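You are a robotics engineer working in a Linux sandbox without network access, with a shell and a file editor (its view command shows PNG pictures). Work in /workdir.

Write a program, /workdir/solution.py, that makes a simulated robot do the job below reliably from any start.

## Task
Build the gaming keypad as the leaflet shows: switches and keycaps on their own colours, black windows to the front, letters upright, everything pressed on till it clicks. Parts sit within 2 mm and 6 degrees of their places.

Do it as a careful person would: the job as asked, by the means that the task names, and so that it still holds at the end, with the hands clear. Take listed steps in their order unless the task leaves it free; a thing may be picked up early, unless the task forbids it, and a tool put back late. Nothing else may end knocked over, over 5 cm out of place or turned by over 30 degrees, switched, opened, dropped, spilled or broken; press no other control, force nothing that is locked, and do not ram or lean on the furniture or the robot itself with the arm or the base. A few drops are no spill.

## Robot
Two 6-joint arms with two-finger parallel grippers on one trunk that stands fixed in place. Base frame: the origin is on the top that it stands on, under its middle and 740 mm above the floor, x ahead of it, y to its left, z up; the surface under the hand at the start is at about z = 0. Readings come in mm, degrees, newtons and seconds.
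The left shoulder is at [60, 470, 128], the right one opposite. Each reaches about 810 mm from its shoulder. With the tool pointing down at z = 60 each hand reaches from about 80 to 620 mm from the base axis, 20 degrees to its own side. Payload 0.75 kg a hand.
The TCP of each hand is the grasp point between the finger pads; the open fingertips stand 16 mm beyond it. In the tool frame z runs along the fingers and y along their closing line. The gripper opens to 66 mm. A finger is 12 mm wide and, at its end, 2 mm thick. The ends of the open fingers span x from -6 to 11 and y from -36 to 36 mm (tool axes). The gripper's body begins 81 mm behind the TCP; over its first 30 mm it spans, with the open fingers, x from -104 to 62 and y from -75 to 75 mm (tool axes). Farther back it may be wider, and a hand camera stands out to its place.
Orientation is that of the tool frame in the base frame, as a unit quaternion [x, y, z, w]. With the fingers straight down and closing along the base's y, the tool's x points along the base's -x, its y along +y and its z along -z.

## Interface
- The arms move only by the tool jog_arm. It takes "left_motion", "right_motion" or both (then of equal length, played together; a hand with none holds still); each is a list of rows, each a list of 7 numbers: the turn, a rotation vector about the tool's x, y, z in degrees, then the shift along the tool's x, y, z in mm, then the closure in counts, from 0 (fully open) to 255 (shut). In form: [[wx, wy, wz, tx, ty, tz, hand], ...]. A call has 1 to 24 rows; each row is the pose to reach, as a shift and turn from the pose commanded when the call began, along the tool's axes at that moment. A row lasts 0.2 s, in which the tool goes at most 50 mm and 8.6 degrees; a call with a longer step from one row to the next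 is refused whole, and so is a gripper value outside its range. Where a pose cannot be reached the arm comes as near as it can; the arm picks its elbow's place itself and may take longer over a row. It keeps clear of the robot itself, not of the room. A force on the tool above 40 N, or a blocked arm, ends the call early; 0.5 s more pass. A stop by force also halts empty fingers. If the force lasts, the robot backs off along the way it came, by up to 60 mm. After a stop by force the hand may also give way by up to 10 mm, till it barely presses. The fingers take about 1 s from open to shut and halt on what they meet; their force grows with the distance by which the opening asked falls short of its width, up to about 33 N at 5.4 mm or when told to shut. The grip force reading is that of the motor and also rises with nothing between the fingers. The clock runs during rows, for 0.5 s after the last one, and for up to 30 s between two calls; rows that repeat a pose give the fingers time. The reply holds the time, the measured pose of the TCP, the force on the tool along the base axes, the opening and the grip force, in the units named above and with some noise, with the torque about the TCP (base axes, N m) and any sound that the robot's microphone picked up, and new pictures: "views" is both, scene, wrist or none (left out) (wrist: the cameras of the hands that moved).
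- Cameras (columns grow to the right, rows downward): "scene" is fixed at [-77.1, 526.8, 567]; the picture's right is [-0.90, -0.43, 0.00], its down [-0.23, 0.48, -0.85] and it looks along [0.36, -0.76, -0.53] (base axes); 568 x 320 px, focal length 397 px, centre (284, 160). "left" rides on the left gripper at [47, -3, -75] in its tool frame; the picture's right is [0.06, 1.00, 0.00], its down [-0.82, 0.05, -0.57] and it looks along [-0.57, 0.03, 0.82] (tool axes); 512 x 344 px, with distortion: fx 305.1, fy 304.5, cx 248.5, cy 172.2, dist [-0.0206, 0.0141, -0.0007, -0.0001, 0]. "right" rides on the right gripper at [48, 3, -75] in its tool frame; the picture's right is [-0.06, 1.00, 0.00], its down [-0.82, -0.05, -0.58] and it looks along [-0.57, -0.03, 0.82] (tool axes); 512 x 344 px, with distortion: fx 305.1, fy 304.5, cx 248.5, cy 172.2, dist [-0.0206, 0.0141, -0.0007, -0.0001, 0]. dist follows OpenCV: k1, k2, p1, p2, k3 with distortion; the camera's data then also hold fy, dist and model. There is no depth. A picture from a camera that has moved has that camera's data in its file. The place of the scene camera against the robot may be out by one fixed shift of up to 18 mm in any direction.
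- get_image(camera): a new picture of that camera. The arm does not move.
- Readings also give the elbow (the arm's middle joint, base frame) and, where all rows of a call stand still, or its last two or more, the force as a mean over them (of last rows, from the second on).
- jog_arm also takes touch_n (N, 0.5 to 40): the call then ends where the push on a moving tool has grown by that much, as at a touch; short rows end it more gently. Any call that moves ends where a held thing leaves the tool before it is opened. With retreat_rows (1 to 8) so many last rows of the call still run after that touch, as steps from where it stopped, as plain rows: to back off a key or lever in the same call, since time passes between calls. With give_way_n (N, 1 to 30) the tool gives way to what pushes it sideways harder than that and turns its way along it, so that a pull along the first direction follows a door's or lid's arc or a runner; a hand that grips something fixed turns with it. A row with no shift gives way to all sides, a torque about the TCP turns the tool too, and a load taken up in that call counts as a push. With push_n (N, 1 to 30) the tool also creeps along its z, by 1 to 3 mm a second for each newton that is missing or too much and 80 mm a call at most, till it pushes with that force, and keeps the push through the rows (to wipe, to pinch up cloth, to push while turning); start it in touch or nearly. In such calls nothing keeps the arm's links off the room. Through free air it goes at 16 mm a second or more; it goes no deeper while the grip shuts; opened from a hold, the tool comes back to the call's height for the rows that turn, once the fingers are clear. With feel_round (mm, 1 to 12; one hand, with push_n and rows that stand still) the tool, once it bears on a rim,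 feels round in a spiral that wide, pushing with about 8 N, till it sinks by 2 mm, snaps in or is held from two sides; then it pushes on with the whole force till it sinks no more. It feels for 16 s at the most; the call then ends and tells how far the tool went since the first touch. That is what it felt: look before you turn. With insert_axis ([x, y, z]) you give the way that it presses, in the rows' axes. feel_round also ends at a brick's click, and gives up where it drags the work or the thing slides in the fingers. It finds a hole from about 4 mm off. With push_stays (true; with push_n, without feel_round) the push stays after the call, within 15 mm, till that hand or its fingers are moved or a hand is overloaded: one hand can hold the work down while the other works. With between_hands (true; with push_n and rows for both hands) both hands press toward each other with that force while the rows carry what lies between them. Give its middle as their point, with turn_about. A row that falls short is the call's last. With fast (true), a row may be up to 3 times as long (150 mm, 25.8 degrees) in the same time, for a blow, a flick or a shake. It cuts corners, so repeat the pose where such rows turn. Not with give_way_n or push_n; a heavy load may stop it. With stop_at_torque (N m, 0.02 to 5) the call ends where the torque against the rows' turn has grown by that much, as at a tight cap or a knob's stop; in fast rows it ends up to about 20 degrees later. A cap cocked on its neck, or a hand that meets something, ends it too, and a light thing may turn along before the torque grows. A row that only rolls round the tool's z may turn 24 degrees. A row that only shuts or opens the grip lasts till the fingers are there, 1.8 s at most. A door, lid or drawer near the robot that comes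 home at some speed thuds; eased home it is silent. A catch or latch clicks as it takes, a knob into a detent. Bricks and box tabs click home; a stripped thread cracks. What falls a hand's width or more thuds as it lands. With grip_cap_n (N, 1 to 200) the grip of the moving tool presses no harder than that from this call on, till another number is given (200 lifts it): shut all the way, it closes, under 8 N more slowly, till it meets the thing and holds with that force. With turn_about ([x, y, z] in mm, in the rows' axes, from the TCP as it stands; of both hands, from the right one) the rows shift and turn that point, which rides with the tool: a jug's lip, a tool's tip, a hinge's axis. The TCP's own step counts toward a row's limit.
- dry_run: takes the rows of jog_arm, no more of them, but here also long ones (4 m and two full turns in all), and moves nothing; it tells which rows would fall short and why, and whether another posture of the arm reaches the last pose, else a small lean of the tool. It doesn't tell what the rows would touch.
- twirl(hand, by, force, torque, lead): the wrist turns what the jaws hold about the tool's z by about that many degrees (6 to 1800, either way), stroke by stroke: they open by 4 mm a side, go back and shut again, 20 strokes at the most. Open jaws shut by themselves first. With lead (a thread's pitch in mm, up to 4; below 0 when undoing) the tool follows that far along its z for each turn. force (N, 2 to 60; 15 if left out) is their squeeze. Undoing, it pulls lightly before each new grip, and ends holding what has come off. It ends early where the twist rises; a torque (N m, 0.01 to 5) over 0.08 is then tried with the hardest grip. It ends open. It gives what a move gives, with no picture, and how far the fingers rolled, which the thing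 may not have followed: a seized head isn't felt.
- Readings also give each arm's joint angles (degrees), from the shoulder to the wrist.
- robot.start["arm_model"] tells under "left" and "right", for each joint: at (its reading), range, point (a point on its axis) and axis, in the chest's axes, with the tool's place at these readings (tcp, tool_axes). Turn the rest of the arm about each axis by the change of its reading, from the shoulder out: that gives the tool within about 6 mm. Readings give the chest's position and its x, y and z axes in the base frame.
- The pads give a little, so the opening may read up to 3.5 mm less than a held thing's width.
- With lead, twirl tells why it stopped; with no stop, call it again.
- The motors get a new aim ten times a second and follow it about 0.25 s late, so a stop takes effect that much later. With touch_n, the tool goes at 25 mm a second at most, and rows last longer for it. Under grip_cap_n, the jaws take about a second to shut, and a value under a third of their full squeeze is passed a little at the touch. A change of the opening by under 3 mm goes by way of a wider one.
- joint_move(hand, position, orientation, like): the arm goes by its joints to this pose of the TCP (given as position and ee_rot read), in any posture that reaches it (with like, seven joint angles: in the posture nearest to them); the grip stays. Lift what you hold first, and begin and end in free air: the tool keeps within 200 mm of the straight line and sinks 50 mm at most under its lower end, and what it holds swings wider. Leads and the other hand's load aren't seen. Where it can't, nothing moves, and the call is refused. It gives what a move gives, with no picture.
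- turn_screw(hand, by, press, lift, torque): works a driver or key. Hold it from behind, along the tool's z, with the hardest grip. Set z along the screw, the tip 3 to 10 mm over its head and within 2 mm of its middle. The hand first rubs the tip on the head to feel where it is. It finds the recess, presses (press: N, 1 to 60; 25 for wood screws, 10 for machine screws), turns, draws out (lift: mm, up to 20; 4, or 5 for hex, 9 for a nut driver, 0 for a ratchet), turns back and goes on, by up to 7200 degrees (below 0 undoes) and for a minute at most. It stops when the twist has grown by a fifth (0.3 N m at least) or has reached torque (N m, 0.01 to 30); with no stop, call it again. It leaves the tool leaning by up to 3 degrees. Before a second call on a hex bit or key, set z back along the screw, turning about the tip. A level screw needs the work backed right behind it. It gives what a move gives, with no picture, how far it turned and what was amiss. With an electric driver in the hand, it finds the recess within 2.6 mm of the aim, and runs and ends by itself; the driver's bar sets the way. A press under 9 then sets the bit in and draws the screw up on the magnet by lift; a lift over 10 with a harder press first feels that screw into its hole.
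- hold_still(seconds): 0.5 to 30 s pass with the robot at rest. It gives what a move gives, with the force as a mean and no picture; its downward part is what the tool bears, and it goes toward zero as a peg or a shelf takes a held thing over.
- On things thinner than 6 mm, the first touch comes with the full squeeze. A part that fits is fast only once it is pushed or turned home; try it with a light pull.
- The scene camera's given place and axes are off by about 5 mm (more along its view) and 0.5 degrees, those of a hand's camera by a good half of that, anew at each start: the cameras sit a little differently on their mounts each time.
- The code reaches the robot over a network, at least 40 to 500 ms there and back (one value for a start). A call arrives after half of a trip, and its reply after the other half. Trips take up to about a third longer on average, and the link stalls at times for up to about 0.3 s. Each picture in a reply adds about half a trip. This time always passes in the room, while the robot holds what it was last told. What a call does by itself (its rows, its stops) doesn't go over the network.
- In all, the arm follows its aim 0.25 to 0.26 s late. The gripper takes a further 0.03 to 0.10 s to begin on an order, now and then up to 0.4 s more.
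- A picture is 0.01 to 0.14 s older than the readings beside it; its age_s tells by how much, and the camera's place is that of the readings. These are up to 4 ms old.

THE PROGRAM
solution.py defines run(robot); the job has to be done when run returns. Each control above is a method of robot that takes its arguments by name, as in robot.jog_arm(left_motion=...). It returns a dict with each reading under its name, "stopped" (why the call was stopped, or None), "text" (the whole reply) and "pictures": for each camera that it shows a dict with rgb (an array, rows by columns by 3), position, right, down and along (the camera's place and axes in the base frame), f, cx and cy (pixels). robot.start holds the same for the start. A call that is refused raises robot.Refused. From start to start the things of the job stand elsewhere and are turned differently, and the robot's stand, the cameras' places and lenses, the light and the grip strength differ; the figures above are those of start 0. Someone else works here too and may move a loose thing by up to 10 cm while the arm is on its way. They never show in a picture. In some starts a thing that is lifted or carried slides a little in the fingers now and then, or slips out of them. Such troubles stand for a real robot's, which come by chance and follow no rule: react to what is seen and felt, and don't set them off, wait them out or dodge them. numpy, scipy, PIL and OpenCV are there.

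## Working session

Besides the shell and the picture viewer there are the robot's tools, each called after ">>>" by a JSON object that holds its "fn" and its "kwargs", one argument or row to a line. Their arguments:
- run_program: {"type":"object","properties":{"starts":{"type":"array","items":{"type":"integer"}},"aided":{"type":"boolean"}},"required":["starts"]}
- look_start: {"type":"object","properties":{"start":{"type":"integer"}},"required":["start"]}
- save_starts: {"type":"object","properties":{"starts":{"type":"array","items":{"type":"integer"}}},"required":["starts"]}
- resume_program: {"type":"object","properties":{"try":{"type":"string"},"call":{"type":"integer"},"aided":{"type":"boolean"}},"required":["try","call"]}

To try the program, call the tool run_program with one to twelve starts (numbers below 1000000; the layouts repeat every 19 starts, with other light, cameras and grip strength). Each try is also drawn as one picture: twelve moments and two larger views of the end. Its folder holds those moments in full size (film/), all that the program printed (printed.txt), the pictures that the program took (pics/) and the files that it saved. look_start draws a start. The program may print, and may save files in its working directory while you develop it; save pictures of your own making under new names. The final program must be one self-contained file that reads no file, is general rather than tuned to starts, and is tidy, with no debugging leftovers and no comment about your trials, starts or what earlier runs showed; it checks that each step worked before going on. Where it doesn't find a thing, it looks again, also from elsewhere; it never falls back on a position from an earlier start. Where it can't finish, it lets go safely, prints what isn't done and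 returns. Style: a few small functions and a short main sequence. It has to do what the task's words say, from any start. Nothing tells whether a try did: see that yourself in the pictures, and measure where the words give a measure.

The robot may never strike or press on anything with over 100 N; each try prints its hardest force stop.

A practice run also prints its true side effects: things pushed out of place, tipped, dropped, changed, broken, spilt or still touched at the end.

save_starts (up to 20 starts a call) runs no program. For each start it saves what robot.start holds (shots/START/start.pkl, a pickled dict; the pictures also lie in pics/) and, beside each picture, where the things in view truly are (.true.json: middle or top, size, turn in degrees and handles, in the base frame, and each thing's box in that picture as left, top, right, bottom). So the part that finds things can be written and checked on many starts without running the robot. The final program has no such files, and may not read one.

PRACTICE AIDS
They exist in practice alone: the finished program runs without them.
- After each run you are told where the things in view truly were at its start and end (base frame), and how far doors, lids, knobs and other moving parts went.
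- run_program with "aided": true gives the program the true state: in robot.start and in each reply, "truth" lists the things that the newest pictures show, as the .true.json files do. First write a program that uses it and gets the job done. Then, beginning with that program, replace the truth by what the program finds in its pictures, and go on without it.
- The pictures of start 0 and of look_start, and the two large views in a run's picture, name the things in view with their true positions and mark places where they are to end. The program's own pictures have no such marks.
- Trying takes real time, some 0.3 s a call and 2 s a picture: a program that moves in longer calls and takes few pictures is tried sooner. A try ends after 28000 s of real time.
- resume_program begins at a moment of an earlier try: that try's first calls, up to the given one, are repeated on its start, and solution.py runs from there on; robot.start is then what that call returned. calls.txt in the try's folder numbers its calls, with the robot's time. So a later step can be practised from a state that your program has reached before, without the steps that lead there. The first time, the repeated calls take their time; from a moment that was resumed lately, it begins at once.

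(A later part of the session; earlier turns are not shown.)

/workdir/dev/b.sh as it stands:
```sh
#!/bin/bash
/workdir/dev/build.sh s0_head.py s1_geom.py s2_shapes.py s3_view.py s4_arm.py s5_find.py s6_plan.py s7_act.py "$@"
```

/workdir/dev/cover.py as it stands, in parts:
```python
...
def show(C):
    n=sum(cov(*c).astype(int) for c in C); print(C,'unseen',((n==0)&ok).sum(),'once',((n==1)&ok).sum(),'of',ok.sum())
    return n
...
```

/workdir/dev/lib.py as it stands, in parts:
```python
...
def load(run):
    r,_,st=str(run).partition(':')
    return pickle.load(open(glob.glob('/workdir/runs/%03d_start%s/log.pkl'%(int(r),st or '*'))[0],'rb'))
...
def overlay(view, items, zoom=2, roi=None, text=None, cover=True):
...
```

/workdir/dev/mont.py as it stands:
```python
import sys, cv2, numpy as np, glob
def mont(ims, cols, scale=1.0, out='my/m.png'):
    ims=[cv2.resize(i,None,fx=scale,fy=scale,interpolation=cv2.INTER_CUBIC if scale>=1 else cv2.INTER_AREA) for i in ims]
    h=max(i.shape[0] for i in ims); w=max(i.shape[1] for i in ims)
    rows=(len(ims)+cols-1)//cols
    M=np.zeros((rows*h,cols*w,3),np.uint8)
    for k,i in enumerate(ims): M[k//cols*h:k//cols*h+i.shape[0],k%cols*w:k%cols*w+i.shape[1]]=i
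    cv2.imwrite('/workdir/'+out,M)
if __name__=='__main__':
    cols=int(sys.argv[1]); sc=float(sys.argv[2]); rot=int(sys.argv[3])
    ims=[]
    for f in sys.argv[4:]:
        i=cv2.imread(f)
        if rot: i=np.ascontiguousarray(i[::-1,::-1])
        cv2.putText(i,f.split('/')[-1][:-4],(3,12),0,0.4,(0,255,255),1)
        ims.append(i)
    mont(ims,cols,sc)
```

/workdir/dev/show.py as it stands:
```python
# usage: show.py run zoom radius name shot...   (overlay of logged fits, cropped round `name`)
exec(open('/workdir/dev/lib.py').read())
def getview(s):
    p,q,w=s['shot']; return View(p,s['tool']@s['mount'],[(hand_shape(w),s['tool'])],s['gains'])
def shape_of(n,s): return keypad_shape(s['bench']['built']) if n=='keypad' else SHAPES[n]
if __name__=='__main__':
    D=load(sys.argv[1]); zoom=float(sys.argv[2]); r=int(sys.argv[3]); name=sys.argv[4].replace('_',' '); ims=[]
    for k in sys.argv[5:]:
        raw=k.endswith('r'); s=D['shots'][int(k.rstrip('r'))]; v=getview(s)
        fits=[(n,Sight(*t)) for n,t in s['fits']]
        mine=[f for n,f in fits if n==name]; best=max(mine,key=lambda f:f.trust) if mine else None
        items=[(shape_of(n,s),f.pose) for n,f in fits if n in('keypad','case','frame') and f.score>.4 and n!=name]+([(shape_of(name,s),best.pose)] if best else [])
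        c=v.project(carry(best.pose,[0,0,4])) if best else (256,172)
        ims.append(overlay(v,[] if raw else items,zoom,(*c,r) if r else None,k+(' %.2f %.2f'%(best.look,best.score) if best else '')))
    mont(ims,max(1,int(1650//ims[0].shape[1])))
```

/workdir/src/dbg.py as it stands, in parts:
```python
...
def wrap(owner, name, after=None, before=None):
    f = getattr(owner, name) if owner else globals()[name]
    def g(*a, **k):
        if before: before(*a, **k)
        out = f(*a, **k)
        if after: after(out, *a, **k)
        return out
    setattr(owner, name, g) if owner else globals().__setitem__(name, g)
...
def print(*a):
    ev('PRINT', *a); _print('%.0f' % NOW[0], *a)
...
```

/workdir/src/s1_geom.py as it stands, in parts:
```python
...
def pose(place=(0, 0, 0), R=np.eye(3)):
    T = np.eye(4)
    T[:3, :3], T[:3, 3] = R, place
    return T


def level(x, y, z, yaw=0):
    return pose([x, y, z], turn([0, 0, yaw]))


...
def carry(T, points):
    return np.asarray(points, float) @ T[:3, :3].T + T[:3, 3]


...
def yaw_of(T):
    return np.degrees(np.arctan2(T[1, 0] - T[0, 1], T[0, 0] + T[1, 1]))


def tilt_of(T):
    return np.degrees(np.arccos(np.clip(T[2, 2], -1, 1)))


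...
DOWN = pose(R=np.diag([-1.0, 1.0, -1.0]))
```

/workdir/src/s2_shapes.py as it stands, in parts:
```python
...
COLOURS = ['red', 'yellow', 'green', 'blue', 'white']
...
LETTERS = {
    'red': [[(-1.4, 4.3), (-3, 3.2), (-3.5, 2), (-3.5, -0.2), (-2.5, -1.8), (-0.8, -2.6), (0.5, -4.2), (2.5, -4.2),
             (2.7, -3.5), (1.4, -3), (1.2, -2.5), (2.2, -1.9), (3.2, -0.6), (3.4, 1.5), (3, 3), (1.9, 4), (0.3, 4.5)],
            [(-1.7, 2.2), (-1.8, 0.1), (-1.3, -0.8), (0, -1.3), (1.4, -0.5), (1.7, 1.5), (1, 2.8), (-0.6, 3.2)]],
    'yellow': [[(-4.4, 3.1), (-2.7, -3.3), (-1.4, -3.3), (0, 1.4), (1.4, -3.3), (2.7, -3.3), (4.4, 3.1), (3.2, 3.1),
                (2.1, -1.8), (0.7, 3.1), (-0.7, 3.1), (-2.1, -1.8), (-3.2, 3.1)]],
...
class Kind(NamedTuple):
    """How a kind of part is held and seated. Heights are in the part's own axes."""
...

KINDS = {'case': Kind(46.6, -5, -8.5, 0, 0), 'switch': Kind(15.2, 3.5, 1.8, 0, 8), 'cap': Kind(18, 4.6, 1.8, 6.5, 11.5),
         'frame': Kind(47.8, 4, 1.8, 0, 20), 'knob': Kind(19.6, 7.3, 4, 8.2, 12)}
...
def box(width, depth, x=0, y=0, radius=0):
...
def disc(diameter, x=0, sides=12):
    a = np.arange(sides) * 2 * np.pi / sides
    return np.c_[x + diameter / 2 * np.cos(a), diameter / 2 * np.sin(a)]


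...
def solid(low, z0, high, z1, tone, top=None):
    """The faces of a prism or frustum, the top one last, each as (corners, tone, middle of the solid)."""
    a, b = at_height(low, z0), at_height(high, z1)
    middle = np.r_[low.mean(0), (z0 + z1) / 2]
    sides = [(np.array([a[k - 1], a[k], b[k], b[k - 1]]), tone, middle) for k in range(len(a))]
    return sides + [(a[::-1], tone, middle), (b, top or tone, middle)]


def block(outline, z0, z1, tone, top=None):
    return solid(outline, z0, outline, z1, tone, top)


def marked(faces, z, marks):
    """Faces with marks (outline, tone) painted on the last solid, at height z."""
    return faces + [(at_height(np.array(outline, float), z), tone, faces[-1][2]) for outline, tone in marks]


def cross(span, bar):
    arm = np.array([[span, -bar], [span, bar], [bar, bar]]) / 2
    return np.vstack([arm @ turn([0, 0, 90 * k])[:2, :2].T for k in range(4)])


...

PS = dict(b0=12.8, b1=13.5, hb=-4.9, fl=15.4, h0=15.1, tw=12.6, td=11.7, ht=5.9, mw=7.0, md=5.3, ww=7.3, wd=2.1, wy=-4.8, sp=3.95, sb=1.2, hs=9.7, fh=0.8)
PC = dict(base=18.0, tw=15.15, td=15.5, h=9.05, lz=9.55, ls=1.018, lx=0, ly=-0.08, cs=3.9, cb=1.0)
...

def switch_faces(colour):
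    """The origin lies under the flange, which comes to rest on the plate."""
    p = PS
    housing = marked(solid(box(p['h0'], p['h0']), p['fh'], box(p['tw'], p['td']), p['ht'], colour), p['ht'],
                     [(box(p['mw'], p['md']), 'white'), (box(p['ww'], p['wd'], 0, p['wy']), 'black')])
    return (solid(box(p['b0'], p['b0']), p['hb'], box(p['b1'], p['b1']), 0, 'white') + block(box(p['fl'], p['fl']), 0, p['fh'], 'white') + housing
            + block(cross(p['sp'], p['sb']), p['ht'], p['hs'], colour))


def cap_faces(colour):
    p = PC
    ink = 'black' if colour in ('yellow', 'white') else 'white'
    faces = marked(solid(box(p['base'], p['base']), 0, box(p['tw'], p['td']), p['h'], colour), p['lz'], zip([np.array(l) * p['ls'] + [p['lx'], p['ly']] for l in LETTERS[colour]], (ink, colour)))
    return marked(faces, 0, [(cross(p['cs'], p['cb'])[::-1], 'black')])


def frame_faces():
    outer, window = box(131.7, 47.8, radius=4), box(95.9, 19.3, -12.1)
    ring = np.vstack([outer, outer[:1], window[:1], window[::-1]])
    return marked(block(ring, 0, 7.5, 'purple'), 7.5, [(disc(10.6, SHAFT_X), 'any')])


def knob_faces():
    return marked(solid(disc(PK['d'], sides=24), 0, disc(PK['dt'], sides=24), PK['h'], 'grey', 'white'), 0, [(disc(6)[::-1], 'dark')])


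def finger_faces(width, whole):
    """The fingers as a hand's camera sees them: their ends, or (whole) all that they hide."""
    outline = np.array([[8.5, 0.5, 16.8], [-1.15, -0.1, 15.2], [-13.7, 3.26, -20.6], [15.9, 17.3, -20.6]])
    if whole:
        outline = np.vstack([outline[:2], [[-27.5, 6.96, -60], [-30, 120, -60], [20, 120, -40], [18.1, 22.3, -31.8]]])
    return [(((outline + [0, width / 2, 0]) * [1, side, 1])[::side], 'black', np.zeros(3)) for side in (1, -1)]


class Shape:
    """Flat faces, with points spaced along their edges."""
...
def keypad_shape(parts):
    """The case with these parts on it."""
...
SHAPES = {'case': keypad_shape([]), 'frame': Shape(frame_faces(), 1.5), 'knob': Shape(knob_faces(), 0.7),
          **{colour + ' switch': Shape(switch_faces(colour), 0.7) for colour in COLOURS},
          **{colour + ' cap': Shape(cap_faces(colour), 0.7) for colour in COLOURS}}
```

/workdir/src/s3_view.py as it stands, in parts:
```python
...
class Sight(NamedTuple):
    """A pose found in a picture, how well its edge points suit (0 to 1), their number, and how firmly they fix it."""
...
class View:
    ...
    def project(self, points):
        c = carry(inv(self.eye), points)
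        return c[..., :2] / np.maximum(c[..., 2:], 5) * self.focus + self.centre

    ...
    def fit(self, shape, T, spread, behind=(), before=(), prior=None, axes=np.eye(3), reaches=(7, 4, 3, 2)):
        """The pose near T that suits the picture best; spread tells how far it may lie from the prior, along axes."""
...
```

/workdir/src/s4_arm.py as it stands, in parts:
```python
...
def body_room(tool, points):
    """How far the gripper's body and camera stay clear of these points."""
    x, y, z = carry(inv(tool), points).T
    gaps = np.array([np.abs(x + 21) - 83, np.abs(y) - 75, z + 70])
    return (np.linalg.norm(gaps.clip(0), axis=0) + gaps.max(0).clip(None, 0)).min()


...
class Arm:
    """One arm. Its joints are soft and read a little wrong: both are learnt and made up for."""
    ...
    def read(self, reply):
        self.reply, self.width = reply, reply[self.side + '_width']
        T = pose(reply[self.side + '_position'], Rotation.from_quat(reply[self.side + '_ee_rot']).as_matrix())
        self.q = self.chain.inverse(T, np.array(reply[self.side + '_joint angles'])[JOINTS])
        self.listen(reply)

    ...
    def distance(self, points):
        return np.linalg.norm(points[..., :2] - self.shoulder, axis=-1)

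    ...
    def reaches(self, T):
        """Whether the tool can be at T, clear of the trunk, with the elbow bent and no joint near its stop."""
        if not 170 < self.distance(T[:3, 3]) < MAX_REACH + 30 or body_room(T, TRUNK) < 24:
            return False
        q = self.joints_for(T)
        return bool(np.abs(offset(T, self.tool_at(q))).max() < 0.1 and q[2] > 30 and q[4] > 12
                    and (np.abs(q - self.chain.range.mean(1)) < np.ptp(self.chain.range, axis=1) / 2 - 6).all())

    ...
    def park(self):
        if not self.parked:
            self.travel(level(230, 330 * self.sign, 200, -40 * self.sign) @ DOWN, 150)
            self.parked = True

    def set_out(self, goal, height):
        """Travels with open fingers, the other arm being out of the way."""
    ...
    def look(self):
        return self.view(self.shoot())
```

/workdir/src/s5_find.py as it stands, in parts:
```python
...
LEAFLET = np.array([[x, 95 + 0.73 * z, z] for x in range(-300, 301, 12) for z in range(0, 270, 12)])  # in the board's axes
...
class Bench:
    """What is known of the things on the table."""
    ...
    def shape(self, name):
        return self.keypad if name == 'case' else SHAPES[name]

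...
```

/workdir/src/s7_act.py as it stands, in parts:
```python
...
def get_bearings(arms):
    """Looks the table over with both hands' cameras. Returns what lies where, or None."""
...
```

```bash
cd /workdir; awk '/===== frame/{f=1} f' runs/016_start1/events.txt | grep -v "rec .*score 0.[0-3]" | sed -n 1,75p | cut -c1-110; grep -B1 -A1 "snap" runs/016_start1/events.txt | sed -n 4,8p | cut -c1-100
```

```text
2637.7 ===== frame
2637.7 grasp frame left [314.9 95.7 32.6 y-90.0 t0.1] cost -9 open 66
2645.0 #228 call 1070 left [317.0 96.2 93.0 y-89.7 t0.9] w 66.0
2645.0     fit frame [314.9 99.1 14.1 y-90.1 t0.5] 0.84/209 
2645.0 grasp frame left [314.8 95.9 31.9 y-90.1 t0.5] cost -15 open 66
2658.5   creep [ 1.3  1.1 -1. ] calls 3
2658.5 #229 call 1074 left [316.0 97.3 32.9 y-89.9 t0.7] w 66.0
2658.5     fit frame [314.7 98.8 14.5 y-90.1 t0.6] 0.62/291 [-0.2 -0.3  0.4 -0.1 -0.3  0.1]
2661.0   grip 0.0 47.1
2663.1 #230 call 1077 left [314.9 98.4 56.4 y-89.9 t0.8] w 47.1
2663.1     fit frame [315.0 100.0 39.2 y-89.6 t0.5] 0.60/271 [ 0.1  0.1  1.2 -0.1  0.2  0.4]
2663.1     held [-1.5 -0.  -0.6 -0.2  0.4 -0.3]
2667.8 #231 call 1079 left [114.9 -10.1 70.9 y-90.9 t0.9] w 47.1
2667.8     fit frame [115.3 -8.7 53.7 y-90.5 t1.2] 0.59/269 [ 0.  -0.  -0.   0.  -0.   0.1]
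2667.8     held [-1.5 -0.  -0.5 -0.2  0.4 -0.4]
2667.8     fit keypad [118.7 -10.5 19.7 y-90.8 t1.4] 0.56/425 [ 1.1  0.4 -0.   2.7  0.6 -0.2]
2667.8     rel [-2.5 -3.1 34.   0.5 -1.7  0.3]
2679.1   creep [ 0.2 -0.7  1.3] calls 3
2679.1 #232 call 1083 left [117.6 -12.5 55.6 y-91.3 t1.6] w 47.1
2679.1     fit frame [117.9 -10.6 38.4 y-90.9 t1.2] 0.61/269 [-0.   0.1 -0.  -0.1  0.1  0. ]
2679.1     held [-1.4 -0.  -0.5 -0.1  0.5 -0.4]
2679.1     fit keypad [118.2 -9.4 20.3 y-90.9 t2.0] 0.57/296 [-0.5  1.1  0.7  0.7  0.4 -0.1]
2679.1     rel [ 0.6 -0.2 18.   0.5 -1.  -0. ]
2690.8   creep [ 0.1  0.1 -0.1] calls 3
2690.8 #233 call 1087 left [118.1 -12.2 57.7 y-90.9 t2.6] w 47.1
2690.8     fit frame [118.2 -10.1 40.5 y-90.6 t2.2] 0.62/271 [ 0.  -0.1  0.   0.1 -0.  -0. ]
2690.8     held [-1.5 -0.  -0.5 -0.2  0.4 -0.4]
2690.8     fit keypad [118.4 -9.2 20.5 y-91.0 t2.8] 0.54/321 [ 0.3  0.2  0.2  0.8 -0.3 -0.2]
2690.8     rel [-0.  -0.1 20.  -0.2 -0.5  0.4]
2695.4   bear 5.0 [-0.2, -2.7, 0.6] [1.1 0.1 1.1]
2696.9 ! left None snap
2696.9   bear 9.0 [0.6, -3.8, 3.1] [ 1.2 -0.3 -3.2]
2698.1   bear 0 [0.4, 1.4, -1.1] [ 1.2 -0.2 -3.2]
2699.5   grip 57.8 58.3
2701.6 ===== knob
2701.6 grasp knob right [260.3 -177.0 21.4 y90.0 t0.0] cost -12 open 38
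2710.8 #234 call 1096 right [260.0 -174.9 55.0 y90.2 t0.6] w 66.1
2710.8     fit keypad [120.5 -9.1 20.0 y-93.3 t2.3] 0.91/55 [ 2.1  0.1 -0.6 -0.5  1.1 -2.2]
2710.8     rec knob [264.9 -188.0 11.6 y-142.7 t90.6] look 0.85 score 0.40
2710.8 grasp knob right [257.2 -173.5 21.9 y130.8 t33.2] cost 152 open 32
2717.2 #235 call 1098 right [252.6 -155.2 49.3 y130.9 t33.1] w 66.1
2717.2     rec knob [257.0 -179.7 -6.1 y-2.8 t4.3] look 0.92 score 0.77
2717.2 grasp knob right [257.8 -176.8 13.9 y75.0 t0.0] cost -12 open 38
2725.3 #236 call 1100 right [255.1 -175.3 47.7 y74.8 t0.6] w 66.1
2725.3 PRINT knob: the knob is not where it was seen
2735.6 #237 call 1104 right [197.9 -180.5 150.5 y-0.1 t0.2] w 66.1
2735.6     rec knob [188.7 -78.9 10.6 y-89.5 t99.2] look 0.57 score 0.65
2735.6     rec knob [189.0 -32.0 10.7 y-90.4 t100.0] look 0.50 score 0.68
2735.6     rec knob [197.2 -132.6 6.4 y-3.0 t6.1] look 0.59 score 0.48
2735.6     rec knob [259.9 -177.2 15.0 y-46.5 t101.7] look 0.67 score 0.41
2735.6     rec knob [418.5 -128.0 11.7 y-34.0 t76.1] look 0.71 score 0.45
2735.6     rec knob [410.5 -48.0 13.0 y-70.3 t101.1] look 0.67 score 0.44
2745.7 #238 call 1107 right [314.1 -180.3 148.4 y-179.9 t0.6] w 66.1
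2745.7     fit keypad [109.5 -7.0 9.2 y-89.1 t1.7] 0.66/414 
2745.7     rec knob [63.2 -43.3 12.2 y-10.5 t96.8] look 0.62 score 0.50
2745.7     rec knob [263.5 -179.9 4.3 y-91.6 t103.2] look 0.76 score 0.71
2745.7 grasp knob right [247.5 -179.2 12.2 y177.3 t30.0] cost 121 open 38
2753.4 #239 call 1109 right [231.9 -177.8 40.3 y176.8 t30.5] w 66.1
2753.4     rec knob [259.0 -177.5 -6.9 y-0.7 t0.3] look 0.94 score 0.85
2753.4 grasp knob right [256.4 -176.0 13.1 y150.0 t0.0] cost -12 open 38
2760.9 #240 call 1111 right [255.4 -174.8 45.9 y150.1 t0.2] w 66.1
2760.9     fit keypad [114.8 -9.8 15.6 y-90.1 t1.3] 0.88/163 [-3.6 -0.6 -4.9 -3.3  1.6  0.9]
2760.9 grasp knob right [151.7 -46.3 24.6 y180.0 t0.0] cost 99 open 38
2772.3 #241 call 1114 right [154.1 -46.3 55.6 y-179.9 t0.5] w 66.1
2772.3     fit keypad [117.8 -8.7 18.3 y-91.2 t2.2] 0.47/662 
2772.3     rec knob [62.9 -30.6 8.3 y-15.1 t97.6] look 0.57 score 0.41
2772.3 grasp knob right [159.4 -67.0 25.0 y-91.1 t15.8] cost 555 open 27
2787.4 #242 call 1118 right [168.8 -69.9 54.8 y-91.4 t15.7] w 66.1
2787.4     fit keypad [116.9 -9.7 17.0 y-91.3 t1.4] 0.65/317 
2787.4 grasp knob right [158.3 -59.9 20.5 y-0.0 t0.0] cost 114 open 38
2787.4 PRINT knob: the knob looks different each time
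2795.3 grasp knob left [158.3 -59.9 20.5 y0.0 t0.0] cost 96 open 38
2807.9 #243 call 1122 left [158.8 -59.6 54.9 y-0.6 t0.2] w 66.1
2807.9     fit keypad [117.3 -10.1 19.8 y-90.1 t3.2] 0.59/196 [-1.1 -0.9 -0.7 -1.3  3.3  0.9]
2807.9 grasp knob right [151.5 -65.9 20.4 y-178.2 t15.8] cost 324 open 38
--
 266.6   bear 0 [0.1, -0.9, -0.2] [-0.6  0.2  1. ]
 268.3 ! left None snap
 271.8 ! left None pop
--
```

```bash
cd /workdir; python3 - <<'E'
__name__='x'
exec(open('dev/show.py').read())
D=load(16); ims=[]
for k in (234,236,239,240):
    s=D['shots'][k]; v=getview(s); T=level(258,-178,0,0); c=v.project(carry(T,[0,0,7]))
    ims.append(overlay(v,[],3,(*c,66),str(k)))
for k in (163,166,170,176):
    s=D['shots'][k]; v=getview(s); T=level(216,254,11,-90); c=v.project(carry(T,[0,0,2]))
    ims.append(overlay(v,[],3,(*c,66),str(k)))
mont(ims,4,out='my/a.png')
ims=[]
for k in (227,232):
    s=D['shots'][k]; v=getview(s); f=[(n,Sight(*t)) for n,t in s['fits']]
    ims.append(overlay(v,[(shape_of(n,s),x.pose) for n,x in f[::-1]],2.6,(250,190,152),str(k)))
a=cv2.imread('my/a.png'); b=np.hstack(ims); b=cv2.copyMakeBorder(b,0,0,0,max(0,a.shape[1]-b.shape[1]),0)[:,:a.shape[1]]
cv2.imwrite('my/m.png',np.vstack([a,b]))
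E
awk '/===== white switch/{f=1} f' runs/016_start1/events.txt | grep -E "#|PRINT|rec (white|knob) .*\[2[012].\.. 2[56]" | sed -n 1,32p | cut -c1-110
```

```text
1867.1 #161 call 811 left [216.1 247.8 63.5 y-92.0 t0.9] w 65.7
1867.1     rec white switch [216.0 253.5 12.6 y70.0 t171.2] look 0.55 score 0.84
1867.1     rec white cap [215.4 252.8 3.9 y-0.6 t5.1] look 0.58 score 0.37
1883.3 #162 call 814 left [241.5 249.6 49.9 y-0.8 t30.5] w 65.7
1883.3     rec white switch [215.3 254.0 11.3 y-90.2 t3.4] look 0.78 score 0.74
1893.6 #163 call 817 left [215.6 249.7 61.0 y-90.1 t0.2] w 65.7
1908.2 #164 call 820 left [177.6 64.1 55.0 y179.0 t5.3] w 65.7
1908.2 PRINT white switch: the white switch is not where it was seen
1928.0 #165 call 825 left [124.1 64.0 148.8 y0.1 t0.2] w 65.7
1953.4 #166 call 828 left [375.2 254.3 49.6 y149.9 t31.9] w 65.7
1953.4 PRINT white switch: the white switch is not where it was seen
1968.4 #167 call 832 left [334.5 241.9 147.0 y0.6 t1.3] w 65.7
1976.7 #168 call 834 left [395.4 181.6 146.2 y90.2 t1.0] w 65.7
1992.4 #169 call 837 left [369.5 266.3 52.5 y179.1 t16.9] w 65.7
1992.4 PRINT white switch: the white switch is not where it was seen
2007.9 #170 call 842 left [294.6 269.9 147.8 y-0.1 t0.7] w 65.7
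2021.6 #171 call 845 left [412.3 266.5 149.9 y179.8 t0.2] w 65.7
2021.6     rec white switch [225.9 256.3 11.0 y-88.5 t99.4] look 0.87 score 0.58
2021.6     rec white cap [224.5 254.4 4.8 y-177.8 t15.1] look 0.82 score 0.54
2021.6     rec knob [226.3 253.9 7.0 y14.1 t8.2] look 0.64 score 0.47
2037.7 #172 call 848 left [258.3 253.9 47.9 y-0.8 t29.8] w 65.7
2037.7     rec white switch [214.9 254.2 11.0 y-89.9 t4.8] look 0.72 score 0.77
2037.7     rec white cap [214.7 255.8 3.8 y-178.6 t1.2] look 0.56 score 0.45
2047.2 #173 call 851 left [215.3 254.1 58.2 y-90.2 t1.0] w 65.7
2047.2     rec white switch [216.0 252.9 12.1 y15.0 t171.6] look 0.55 score 0.87
2047.2     rec white cap [216.8 252.1 0.8 y-179.1 t6.8] look 0.56 score 0.45
2060.5 #174 call 854 left [300.5 280.3 53.0 y-96.5 t42.5] w 65.7
2060.5     rec white switch [225.8 267.0 19.3 y-167.2 t174.0] look 0.71 score 0.55
2060.5     rec white cap [220.5 258.2 10.1 y-79.1 t10.0] look 0.64 score 0.46
2060.5     rec knob [220.8 261.9 4.0 y2.3 t4.8] look 0.59 score 0.43
2071.6 #175 call 857 left [252.6 273.6 55.2 y7.1 t30.0] w 65.7
2071.6     rec white switch [217.1 253.9 10.2 y-89.5 t6.8] look 0.68 score 0.55
```

View /workdir/my/m.png

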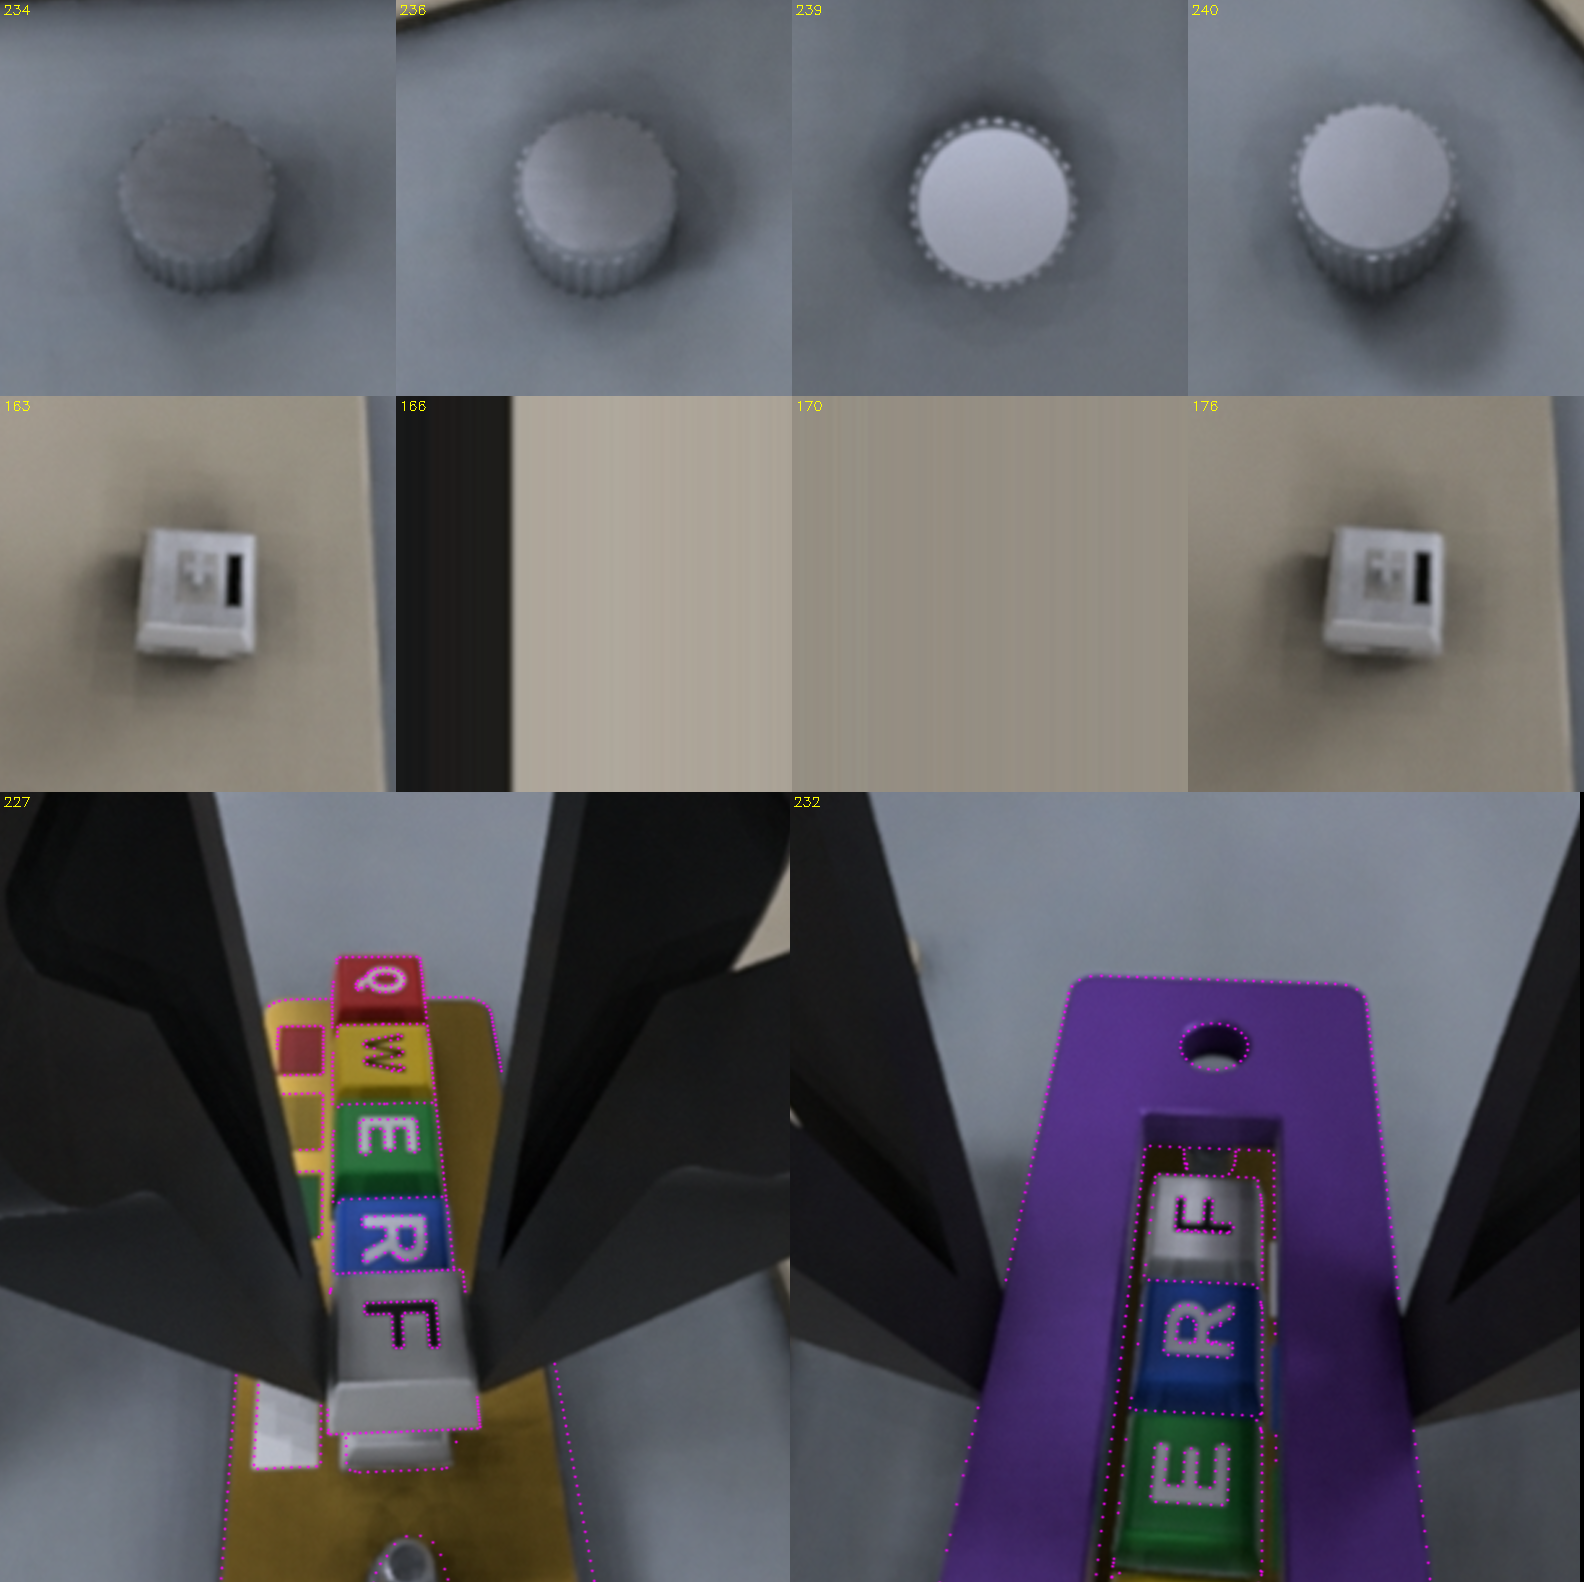

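```bash
cd /workdir; cat dev/t5.py; python3 - <<'E'
exec(open('dev/lib.py').read())
C=pickle.load(open('my/close.pkl','rb')); print(len(C), type(C[0]), [type(x) for x in C[0]])
import collections; print(collections.Counter(str(c[1]) if isinstance(c[1],str) else '' for c in C))
E
grep -E "^truly" -h runs/015_start*/*.txt 2>/dev/null | head -2 | cut -c1-300; ls runs/015_start3 runs/016_start1; ls runs/016_start1/pics | head -5
```

```text
exec(open('dev/lib.py').read())
C=pickle.load(open(sys.argv[3] if len(sys.argv)>3 else 'my/close.pkl','rb')); kind=sys.argv[1]
P={'cap':PC,'switch':PS,'knob':PK}[kind]; keys=sys.argv[2].split(',')
D=[[n,T,v] for r,i,n,T,v in C if n.split()[-1]==kind]; print(len(D))
def shapes(): return {n:Shape({'cap':cap_faces,'switch':switch_faces}[kind](n.split()[0]) if kind!='knob' else knob_faces(),.7) for n in {d[0] for d in D}}
def ev(keep=False):
    S=shapes(); R=[v.fit(S[n],T,(3,3,3,4,4,4),reaches=(3,2)) for n,T,v in D]
    if keep:
        for d,r in zip(D,R): d[1]=r.pose
    return np.mean([r.weight for r in R]),np.mean([r.score for r in R])
print(ev(True),ev(True))
for step in (.3,.3,.15,.1):
    for k in keys:
        h=step*(.1 if k=='ls' else 1); x=P[k]; y=[]
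        for d in (-h,0,h): P[k]=x+d; y.append(ev()[0])
        c=y[0]+y[2]-2*y[1]; P[k]=round(x+(np.clip(h*(y[0]-y[2])/(2*c),-h,h) if c<0 else h*np.sign(y[2]-y[0])),3)
    print(ev(True),{k:float(P[k]) for k in keys},flush=True)
S=shapes(); ims=[]
for n,T,v in D[::max(1,len(D)//12)][-12:]+D[-4:]:
    uv=v.project(carry(T,[0,0,3])); ims.append(overlay(v,[(S[n],T)],3.5,(*uv,42)))
mont(ims,6,out=f'my/{kind}.png')
93 <class 'tuple'> [<class 'str'>, <class 'int'>, <class 'str'>, <class 'numpy.ndarray'>, <class '__main__.View'>]
Counter({'': 93})
runs/015_start3:
calls.txt
film
film.png
log.pkl
pics
printed.txt
solution.py

runs/016_start1:
calls.txt
events.txt
film
film.png
log.pkl
pics
printed.txt
solution.py
000_left.json
000_left.png
000_right.json
000_right.png
000_scene.json
```

```bash
cd /workdir; cat > dev/t10.py <<'E'
__name__='x'
exec(open('dev/show.py').read())
kind=sys.argv[1]; keys=sys.argv[2].split(','); P={'cap':PC,'switch':PS}[kind]; P['seat']=KINDS[kind].seat
V=[]
for r in sys.argv[3:]:
  for s in load(r)['shots']:
    b=s['bench']; f=[(n,Sight(*t)) for n,t in s['fits']]; k=[x for n,x in f if n=='keypad' and x.count>280 and x.score>.5]
    if not b or not k or 'frame' in b['built'] or s['load']=='frame': continue
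    n=len(b['built'])
    if (kind=='cap' and n>=7) or (kind=='switch' and 3<=n<=6):
        v=getview(s)
        if s['load']: v.cover.insert(0,(SHAPES[s['load']],[x for n,x in f if n==s['load']][0].pose))
        V.append([v,k[0].pose,tuple(b['built'])])
V=V[::max(1,len(V)//22)]; print(len(V))
def ev(keep=False):
    KINDS[kind]=KINDS[kind]._replace(seat=P['seat'])
    for c in COLOURS: SHAPES[c+' '+kind]=Shape({'cap':cap_faces,'switch':switch_faces}[kind](c),.7)
    S={b:keypad_shape(b) for b in {d[2] for d in V}}; R=[v.fit(S[b],T,(3,3,3,4,4,4),reaches=(3,2)) for v,T,b in V]
    if keep:
        for d,r in zip(V,R): d[1]=r.pose
        print('z',np.round([r.pose[2,3] for r in R],1))
    return np.mean([r.score for r in R])
print(ev(True))
for step in (.4,.25,.12):
    for k in keys:
        h=step*(.1 if k=='ls' else 1); x=P[k]; y=[]
        for d in (-h,0,h): P[k]=x+d; y.append(ev())
        c=y[0]+y[2]-2*y[1]; P[k]=round(x+(np.clip(h*(y[0]-y[2])/(2*c),-h,h) if c<0 else h*np.sign(y[2]-y[0])),3)
    print('%.3f'%ev(step==.12),{k:float(P[k]) for k in keys},flush=True)
E
python3 dev/t10.py cap seat,lz,h,tw,td,base,ls,ly 16 > my/o1.txt 2>&1 & python3 dev/t10.py switch ht,hs,tw,td,h0,fl,fh,mw,md,ww,wd,wy 16 > my/o2.txt 2>&1; wait; cat my/o1.txt my/o2.txt
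```

```text
9
z [17.2 16.2 16.1 20.  17.1 19.2 19.1 16.7 19.8]
0.5934666639828011
0.637 {'seat': 6.9, 'lz': 9.888, 'h': 9.45, 'tw': 15.354, 'td': 15.172, 'base': 17.899, 'ls': 1.019, 'ly': 0.017}
0.655 {'seat': 7.15, 'lz': 10.138, 'h': 9.496, 'tw': 15.393, 'td': 15.209, 'base': 17.842, 'ls': 1.024, 'ly': 0.034}
z [16.2 15.8 15.6 17.7 16.1 16.5 16.4 16.2 17. ]
0.657 {'seat': 7.254, 'lz': 10.149, 'h': 9.451, 'tw': 15.513, 'td': 15.25, 'base': 17.852, 'ls': 1.025, 'ly': 0.056}
23
z [16.1 16.2 16.3 16.4 16.4 17.4 16.4 16.5 16.1 16.3 16.9 17.1 16.7 16.5 16.8 15.9 16.9 16.7 17.3 15.9 17.9 16.4 16.5]
0.5721903535831353
0.621 {'ht': 6.3, 'hs': 10.1, 'tw': 13.0, 'td': 11.444, 'h0': 14.7, 'fl': 15.402, 'fh': 0.4, 'mw': 6.89, 'md': 5.329, 'ww': 6.9, 'wd': 2.05, 'wy': -4.784}
0.636 {'ht': 6.55, 'hs': 10.35, 'tw': 13.104, 'td': 11.204, 'h0': 14.753, 'fl': 15.431, 'fh': 0.574, 'mw': 6.64, 'md': 5.327, 'ww': 6.65, 'wd': 2.002, 'wy': -4.827}
z [16.1 16.2 16.3 16.4 16.3 17.  16.4 16.4 16.1 16.2 16.6 16.9 16.4 16.6 16.5 15.8 16.6 16.4 17.  15.8 18.  16.5 16.5]
0.645 {'ht': 6.67, 'hs': 10.47, 'tw': 12.984, 'td': 11.114, 'h0': 14.721, 'fl': 15.311, 'fh': 0.597, 'mw': 6.742, 'md': 5.336, 'ww': 6.53, 'wd': 2.076, 'wy': -4.852}
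```

```bash
cd /workdir; cat > dev/t11.py <<'E'
__name__='x'
exec(open('dev/show.py').read())
kind=sys.argv[1]; keys=sys.argv[2].split(','); P={'cap':PC,'switch':PS}[kind]; P['seat']=KINDS[kind].seat; P.update(eval(sys.argv[3]))
V=[];F=[]
for r in sys.argv[4:]:
  for s in load(r)['shots']:
    b=s['bench']; f=[(n,Sight(*t)) for n,t in s['fits']]; k=[x for n,x in f if n=='keypad' and x.count>200 and x.score>.5]
    if not b: continue
    n=len(b['built']); v=None
    if k and 'frame' not in b['built'] and s['load']!='frame' and ((kind=='cap' and n>=7) or (kind=='switch' and 3<=n<=6)):
        v=getview(s)
        if s['load']: v.cover.insert(0,(SHAPES[s['load']],[x for n,x in f if n==s['load']][0].pose))
        V.append([v,k[0].pose,tuple(b['built'])])
    for n,x in f:
        if n.endswith(kind) and x.look>.8 and x.score>.55 and tilt_of(x.pose)<12 and np.linalg.norm(x.pose[:3,3]-(s['tool']@s['mount'])[:3,3])<165:
            F.append([getview(s),level(*x.pose[:3,3],yaw_of(x.pose)),n])
import __main__; __main__.View=View
F=F[::max(1,len(F)//20)]
for r,i,n,T,v in pickle.load(open('my/close.pkl','rb')):
    if n.endswith(kind) and (tilt_of(T)>30 or i%2): F.append([v,T if tilt_of(T)>30 else level(*T[:3,3],yaw_of(T)),n])
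V=V[::max(1,len(V)//14)]; print(len(V),len(F),sum(tilt_of(f[1])>30 for f in F))
def ev(keep=False):
    KINDS[kind]=KINDS[kind]._replace(seat=P['seat'])
    for c in COLOURS: SHAPES[c+' '+kind]=Shape({'cap':cap_faces,'switch':switch_faces}[kind](c),.7)
    S={b:keypad_shape(b) for b in {d[2] for d in V}}; R=[v.fit(S[b],T,(3,3,3,4,4,4),reaches=(3,2)) for v,T,b in V]
    Q=[v.fit(SHAPES[n],T,(3,3,3,.5,.5,4) if tilt_of(T)<30 else (3,3,3,3,3,3),reaches=(3,2),prior=T if tilt_of(T)>30 else level(*T[:3,3],yaw_of(T))) for v,T,n in F]
    if keep:
        for d,r in zip(V+F,R+Q): d[1]=r.pose
    return np.mean([r.score for r in R])+np.mean([r.score for r in Q]),np.mean([r.score for r in Q])
ev(True); print(ev(True))
for step in (.3,.2,.15,.1):
    for k in keys:
        h=step*(.1 if k=='ls' else 1); x=P[k]; y=[]
        for d in (-h,0,h): P[k]=x+d; y.append(ev()[0])
        c=y[0]+y[2]-2*y[1]; P[k]=round(x+(np.clip(h*(y[0]-y[2])/(2*c),-h,h) if c<0 else h*np.sign(y[2]-y[0])),3)
    print('%.3f %.3f'%ev(True),{k:float(P[k]) for k in keys},flush=True)
print('z',np.round([d[1][2,3] for d in F if tilt_of(d[1])<30],1))
ims=[overlay(v,[(SHAPES[n],T)],4,(*v.project(carry(T,[0,0,3])),34)) for v,T,n in [f for f in F if tilt_of(f[1])>30][:6]+F[:6]]
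mont(ims,6,out=f'my/{kind}.png')
E
export OMP_NUM_THREADS=1 OPENBLAS_NUM_THREADS=1
time (python3 dev/t11.py cap seat,lz,h,tw,td,base,ls,ly "dict(seat=7.2,lz=10.1,h=9.45,tw=15.4,td=15.3)" 16 > my/o1.txt 2>&1 & python3 dev/t11.py switch ht,hs,tw,td,h0,fl,fh,mw,md,ww,wd,wy,hb,b0,sp "dict(ht=6.6,hs=10.3,tw=12.9,td=11.2,h0=14.8,mw=6.8,ww=6.7)" 16 > my/o2.txt 2>&1; wait); cat my/o1.txt my/o2.txt; python3 -c "
import cv2,numpy as np
cv2.imwrite('my/m.png',np.vstack([cv2.imread('my/cap.png'),cv2.imread('my/switch.png')]))"
```

```text
9 47 9
(np.float64(1.4459121387572869), np.float64(0.7924370857548491))
1.460 0.805 {'seat': 7.275, 'lz': 10.173, 'h': 9.29, 'tw': 15.375, 'td': 15.439, 'base': 18.101, 'ls': 1.01, 'ly': 0.001}
1.461 0.807 {'seat': 7.307, 'lz': 10.083, 'h': 9.203, 'tw': 15.419, 'td': 15.437, 'base': 18.119, 'ls': 1.012, 'ly': 0.033}
1.464 0.807 {'seat': 7.374, 'lz': 10.041, 'h': 9.182, 'tw': 15.433, 'td': 15.443, 'base': 18.073, 'ls': 1.014, 'ly': 0.062}
1.466 0.807 {'seat': 7.405, 'lz': 10.022, 'h': 9.194, 'tw': 15.389, 'td': 15.343, 'base': 18.052, 'ls': 1.017, 'ly': 0.035}
z [ 6.7  6.8  6.2  7.2  7.   7.3  6.   7.5  6.5  6.2  5.9  6.9  6.1  7.9  6.9  4.9  5.6  6.4 41.8  7.1  6.2 42.2  6.8  5.2 42.8  6.4  5.1 40.5  5.7  6.4 40.7  8.  38.9  8.4  7.4  6.2  5.7 42.7]
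16 46 5
(np.float64(1.3517286180087302), np.float64(0.7096688497104925))
1.380 0.746 {'ht': 6.549, 'hs': 10.6, 'tw': 12.6, 'td': 11.5, 'h0': 14.744, 'fl': 15.452, 'fh': 0.939, 'mw': 7.057, 'md': 5.341, 'ww': 7.0, 'wd': 2.057, 'wy': -4.813, 'hb': -4.716, 'b0': 12.621, 'sp': 3.873}
1.399 0.751 {'ht': 6.749, 'hs': 10.594, 'tw': 12.54, 'td': 11.7, 'h0': 14.746, 'fl': 15.41, 'fh': 1.139, 'mw': 7.006, 'md': 5.356, 'ww': 6.98, 'wd': 2.028, 'wy': -4.789, 'hb': -4.524, 'b0': 12.606, 'sp': 3.837}
1.407 0.749 {'ht': 6.899, 'hs': 10.744, 'tw': 12.55, 'td': 11.707, 'h0': 14.745, 'fl': 15.433, 'fh': 1.161, 'mw': 6.985, 'md': 5.338, 'ww': 7.13, 'wd': 2.018, 'wy': -4.784, 'hb': -4.544, 'b0': 12.495, 'sp': 3.825}
1.408 0.748 {'ht': 6.945, 'hs': 10.714, 'tw': 12.536, 'td': 11.674, 'h0': 14.691, 'fl': 15.374, 'fh': 1.251, 'mw': 6.98, 'md': 5.339, 'ww': 7.061, 'wd': 2.045, 'wy': -4.786, 'hb': -4.644, 'b0': 12.466, 'sp': 3.81}
z [13.  12.3  7.8 10.6 11.5 12.6 10.8 10.7  9.9  9.4  9.6 11.5 10.3 10.1  3.2  3.9  3.9  3.8  3.4  3.7  3.3  3.8  3.7 11.7 12.3 12.5 12.5 12.3 45.8 11.6 12.1 46.3 11.7 10.7 42.9 10.9 12.9 44.5 53.9 16.8 15.1]
real	3m14.519s
user	4m40.686s
sys	0m4.642s
```

View /workdir/my/m.png

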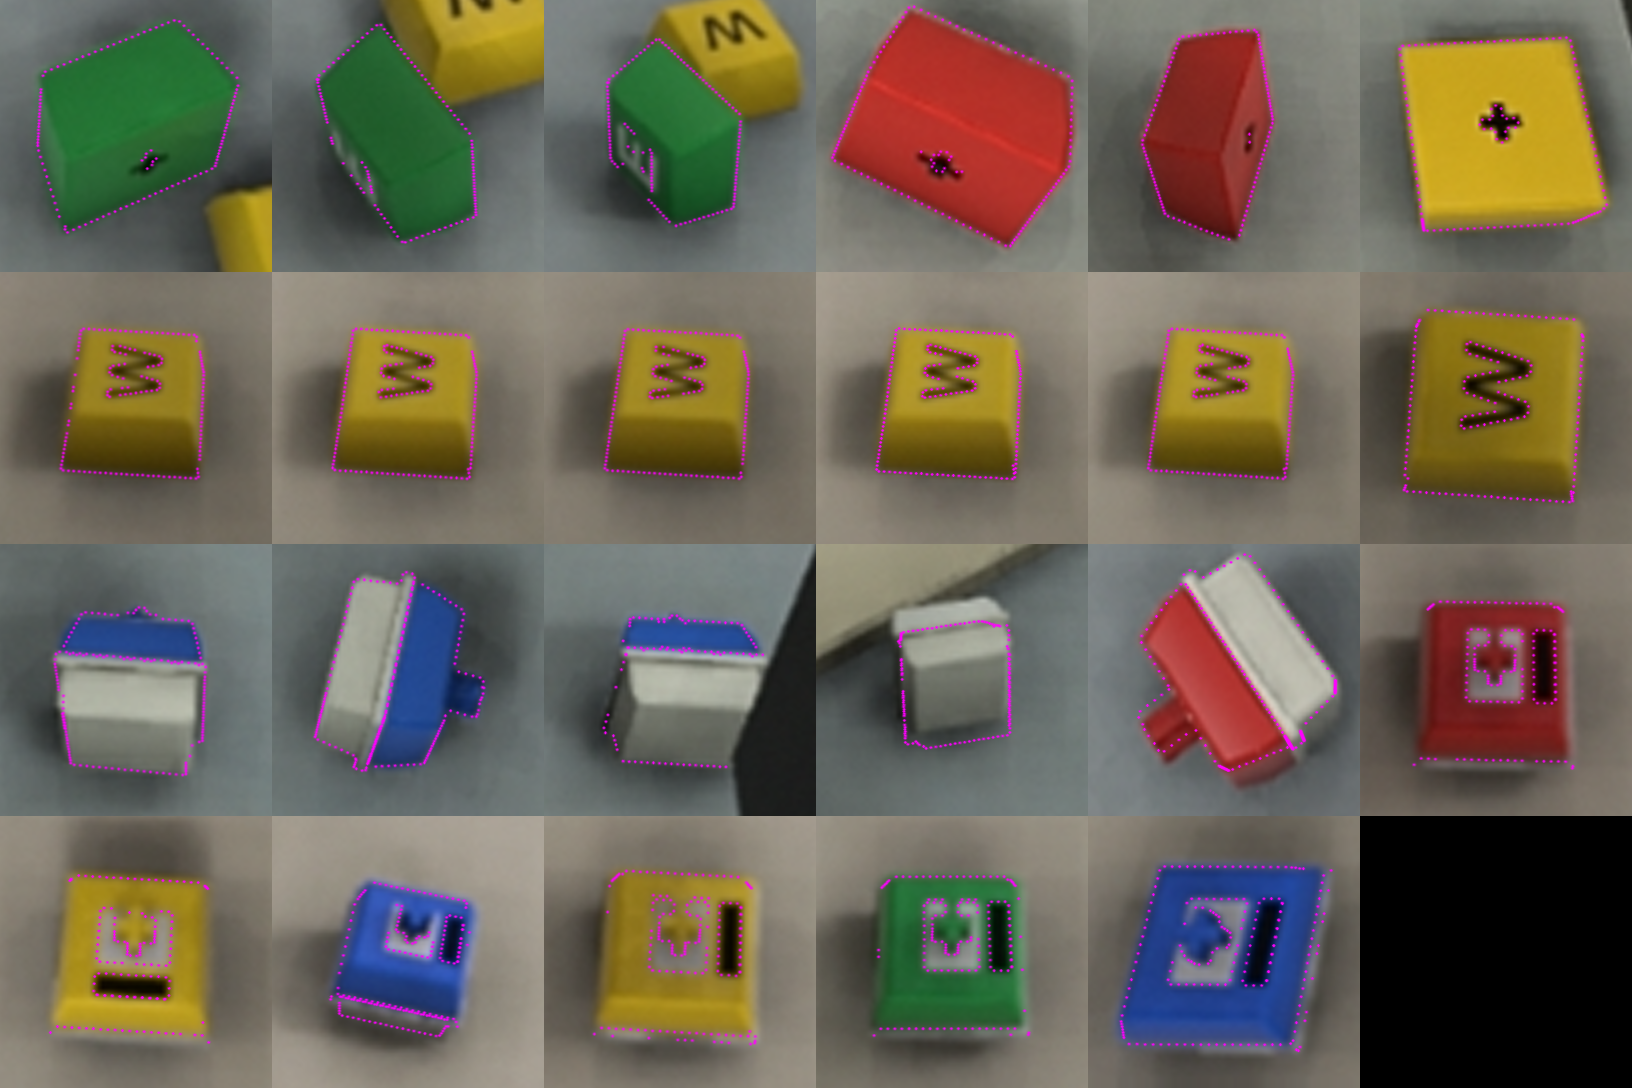

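```bash
cd /workdir; python3 - <<'E'
p='src/s2_shapes.py'; s=open(p).read()
a=s.index("PS = dict("); b=s.index("def frame_faces")
s=s[:a]+'''def switch_faces(colour):
    """The origin lies under the flange, which comes to rest on the plate."""
    housing = marked(solid(box(14.8, 14.8), 1.2, box(12.55, 11.7), 6.9, colour), 6.9,
                     [(box(7, 5.35), 'grey'), (box(7, 2.05, 0, -4.8), 'black')])
    return (solid(box(12.6, 12.6), -4.7, box(13.5, 13.5), 0, 'white') + block(box(15.4, 15.4), 0, 1.2, 'white')
            + housing + block(cross(3.85, 1.2), 6.9, 10.7, colour))


def cap_faces(colour):
    ink = 'black' if colour in ('yellow', 'white') else 'white'
    faces = marked(solid(box(18, 18), 0, box(15.4, 15.4), 9.2, colour), 10, zip(LETTERS[colour], (ink, colour)))
    return marked(faces, 0, [(cross(3.9, 1)[::-1], 'black')])


'''+s[b:]
a=s.index("def knob_faces"); b=s.index("def finger_faces")
s=s[:a]+'''def knob_faces():
    return marked(block(disc(19.6, sides=24), 0, 14.6, 'grey'), 14.6, [(disc(17.8, sides=24), 'white')]) + marked(
        block(disc(19.6, sides=24), 0, 14.6, 'grey'), 0, [(disc(6)[::-1], 'dark')])[-1:]


'''+s[b:]
s=s.replace("""KINDS = {'case': Kind(46.6, -5, -8.5, 0, 0), 'switch': Kind(15.2, 3.5, 1.8, 0, 8), 'cap': Kind(18, 4.6, 1.8, 6.5, 11.5),""","""KINDS = {'case': Kind(46.6, -5, -8.5, 0, 0), 'switch': Kind(15.2, 3.5, 2.3, 0, 8), 'cap': Kind(18, 4.6, 1.5, 7.4, 8),""")
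open(p,'w').write(s)
E
cat > src/x5.py <<'E'

def _run(robot):
    left, right = arms = Arm(robot, 'left'), Arm(robot, 'right')
    left.other, right.other = right, left
    Bench.observe = lambda *a: None
    bench = get_bearings(arms)
    th = {}
    for t in TRUTH + robot.start['truth']: th[t['name']] = t
    pickle.dump(th, open('truth.pkl', 'wb'))
    for n in ('white key switch', 'white keycap', 'volume knob'):
        if n not in th: continue
        t = th[n]; arm = min(arms, key=lambda a: a.distance(np.array(t['centre']))); k = 0
        for yaw in np.random.permutation([0, 45, 90, 135, 180, -135, -90, -45]):
            T = level(*t['centre'][:2], [58, 58, 58, 140][k], yaw) @ pose([-55 * (k == 3), 0, 0]) @ DOWN
            if k < 4 and arm.reaches(T) and body_room(T, carry(bench.board, LEAFLET)) > 0:
                arm.set_out(T, 80); arm.look(); k += 1
                if k == 4: break
    for arm in arms: arm.park()
TRUTH = []
wrap(Arm, 'listen', lambda o, self, reply: TRUTH.extend(reply.get('truth') or []))
E
dev/b.sh dbg.py x5.py
```

```text
built
```

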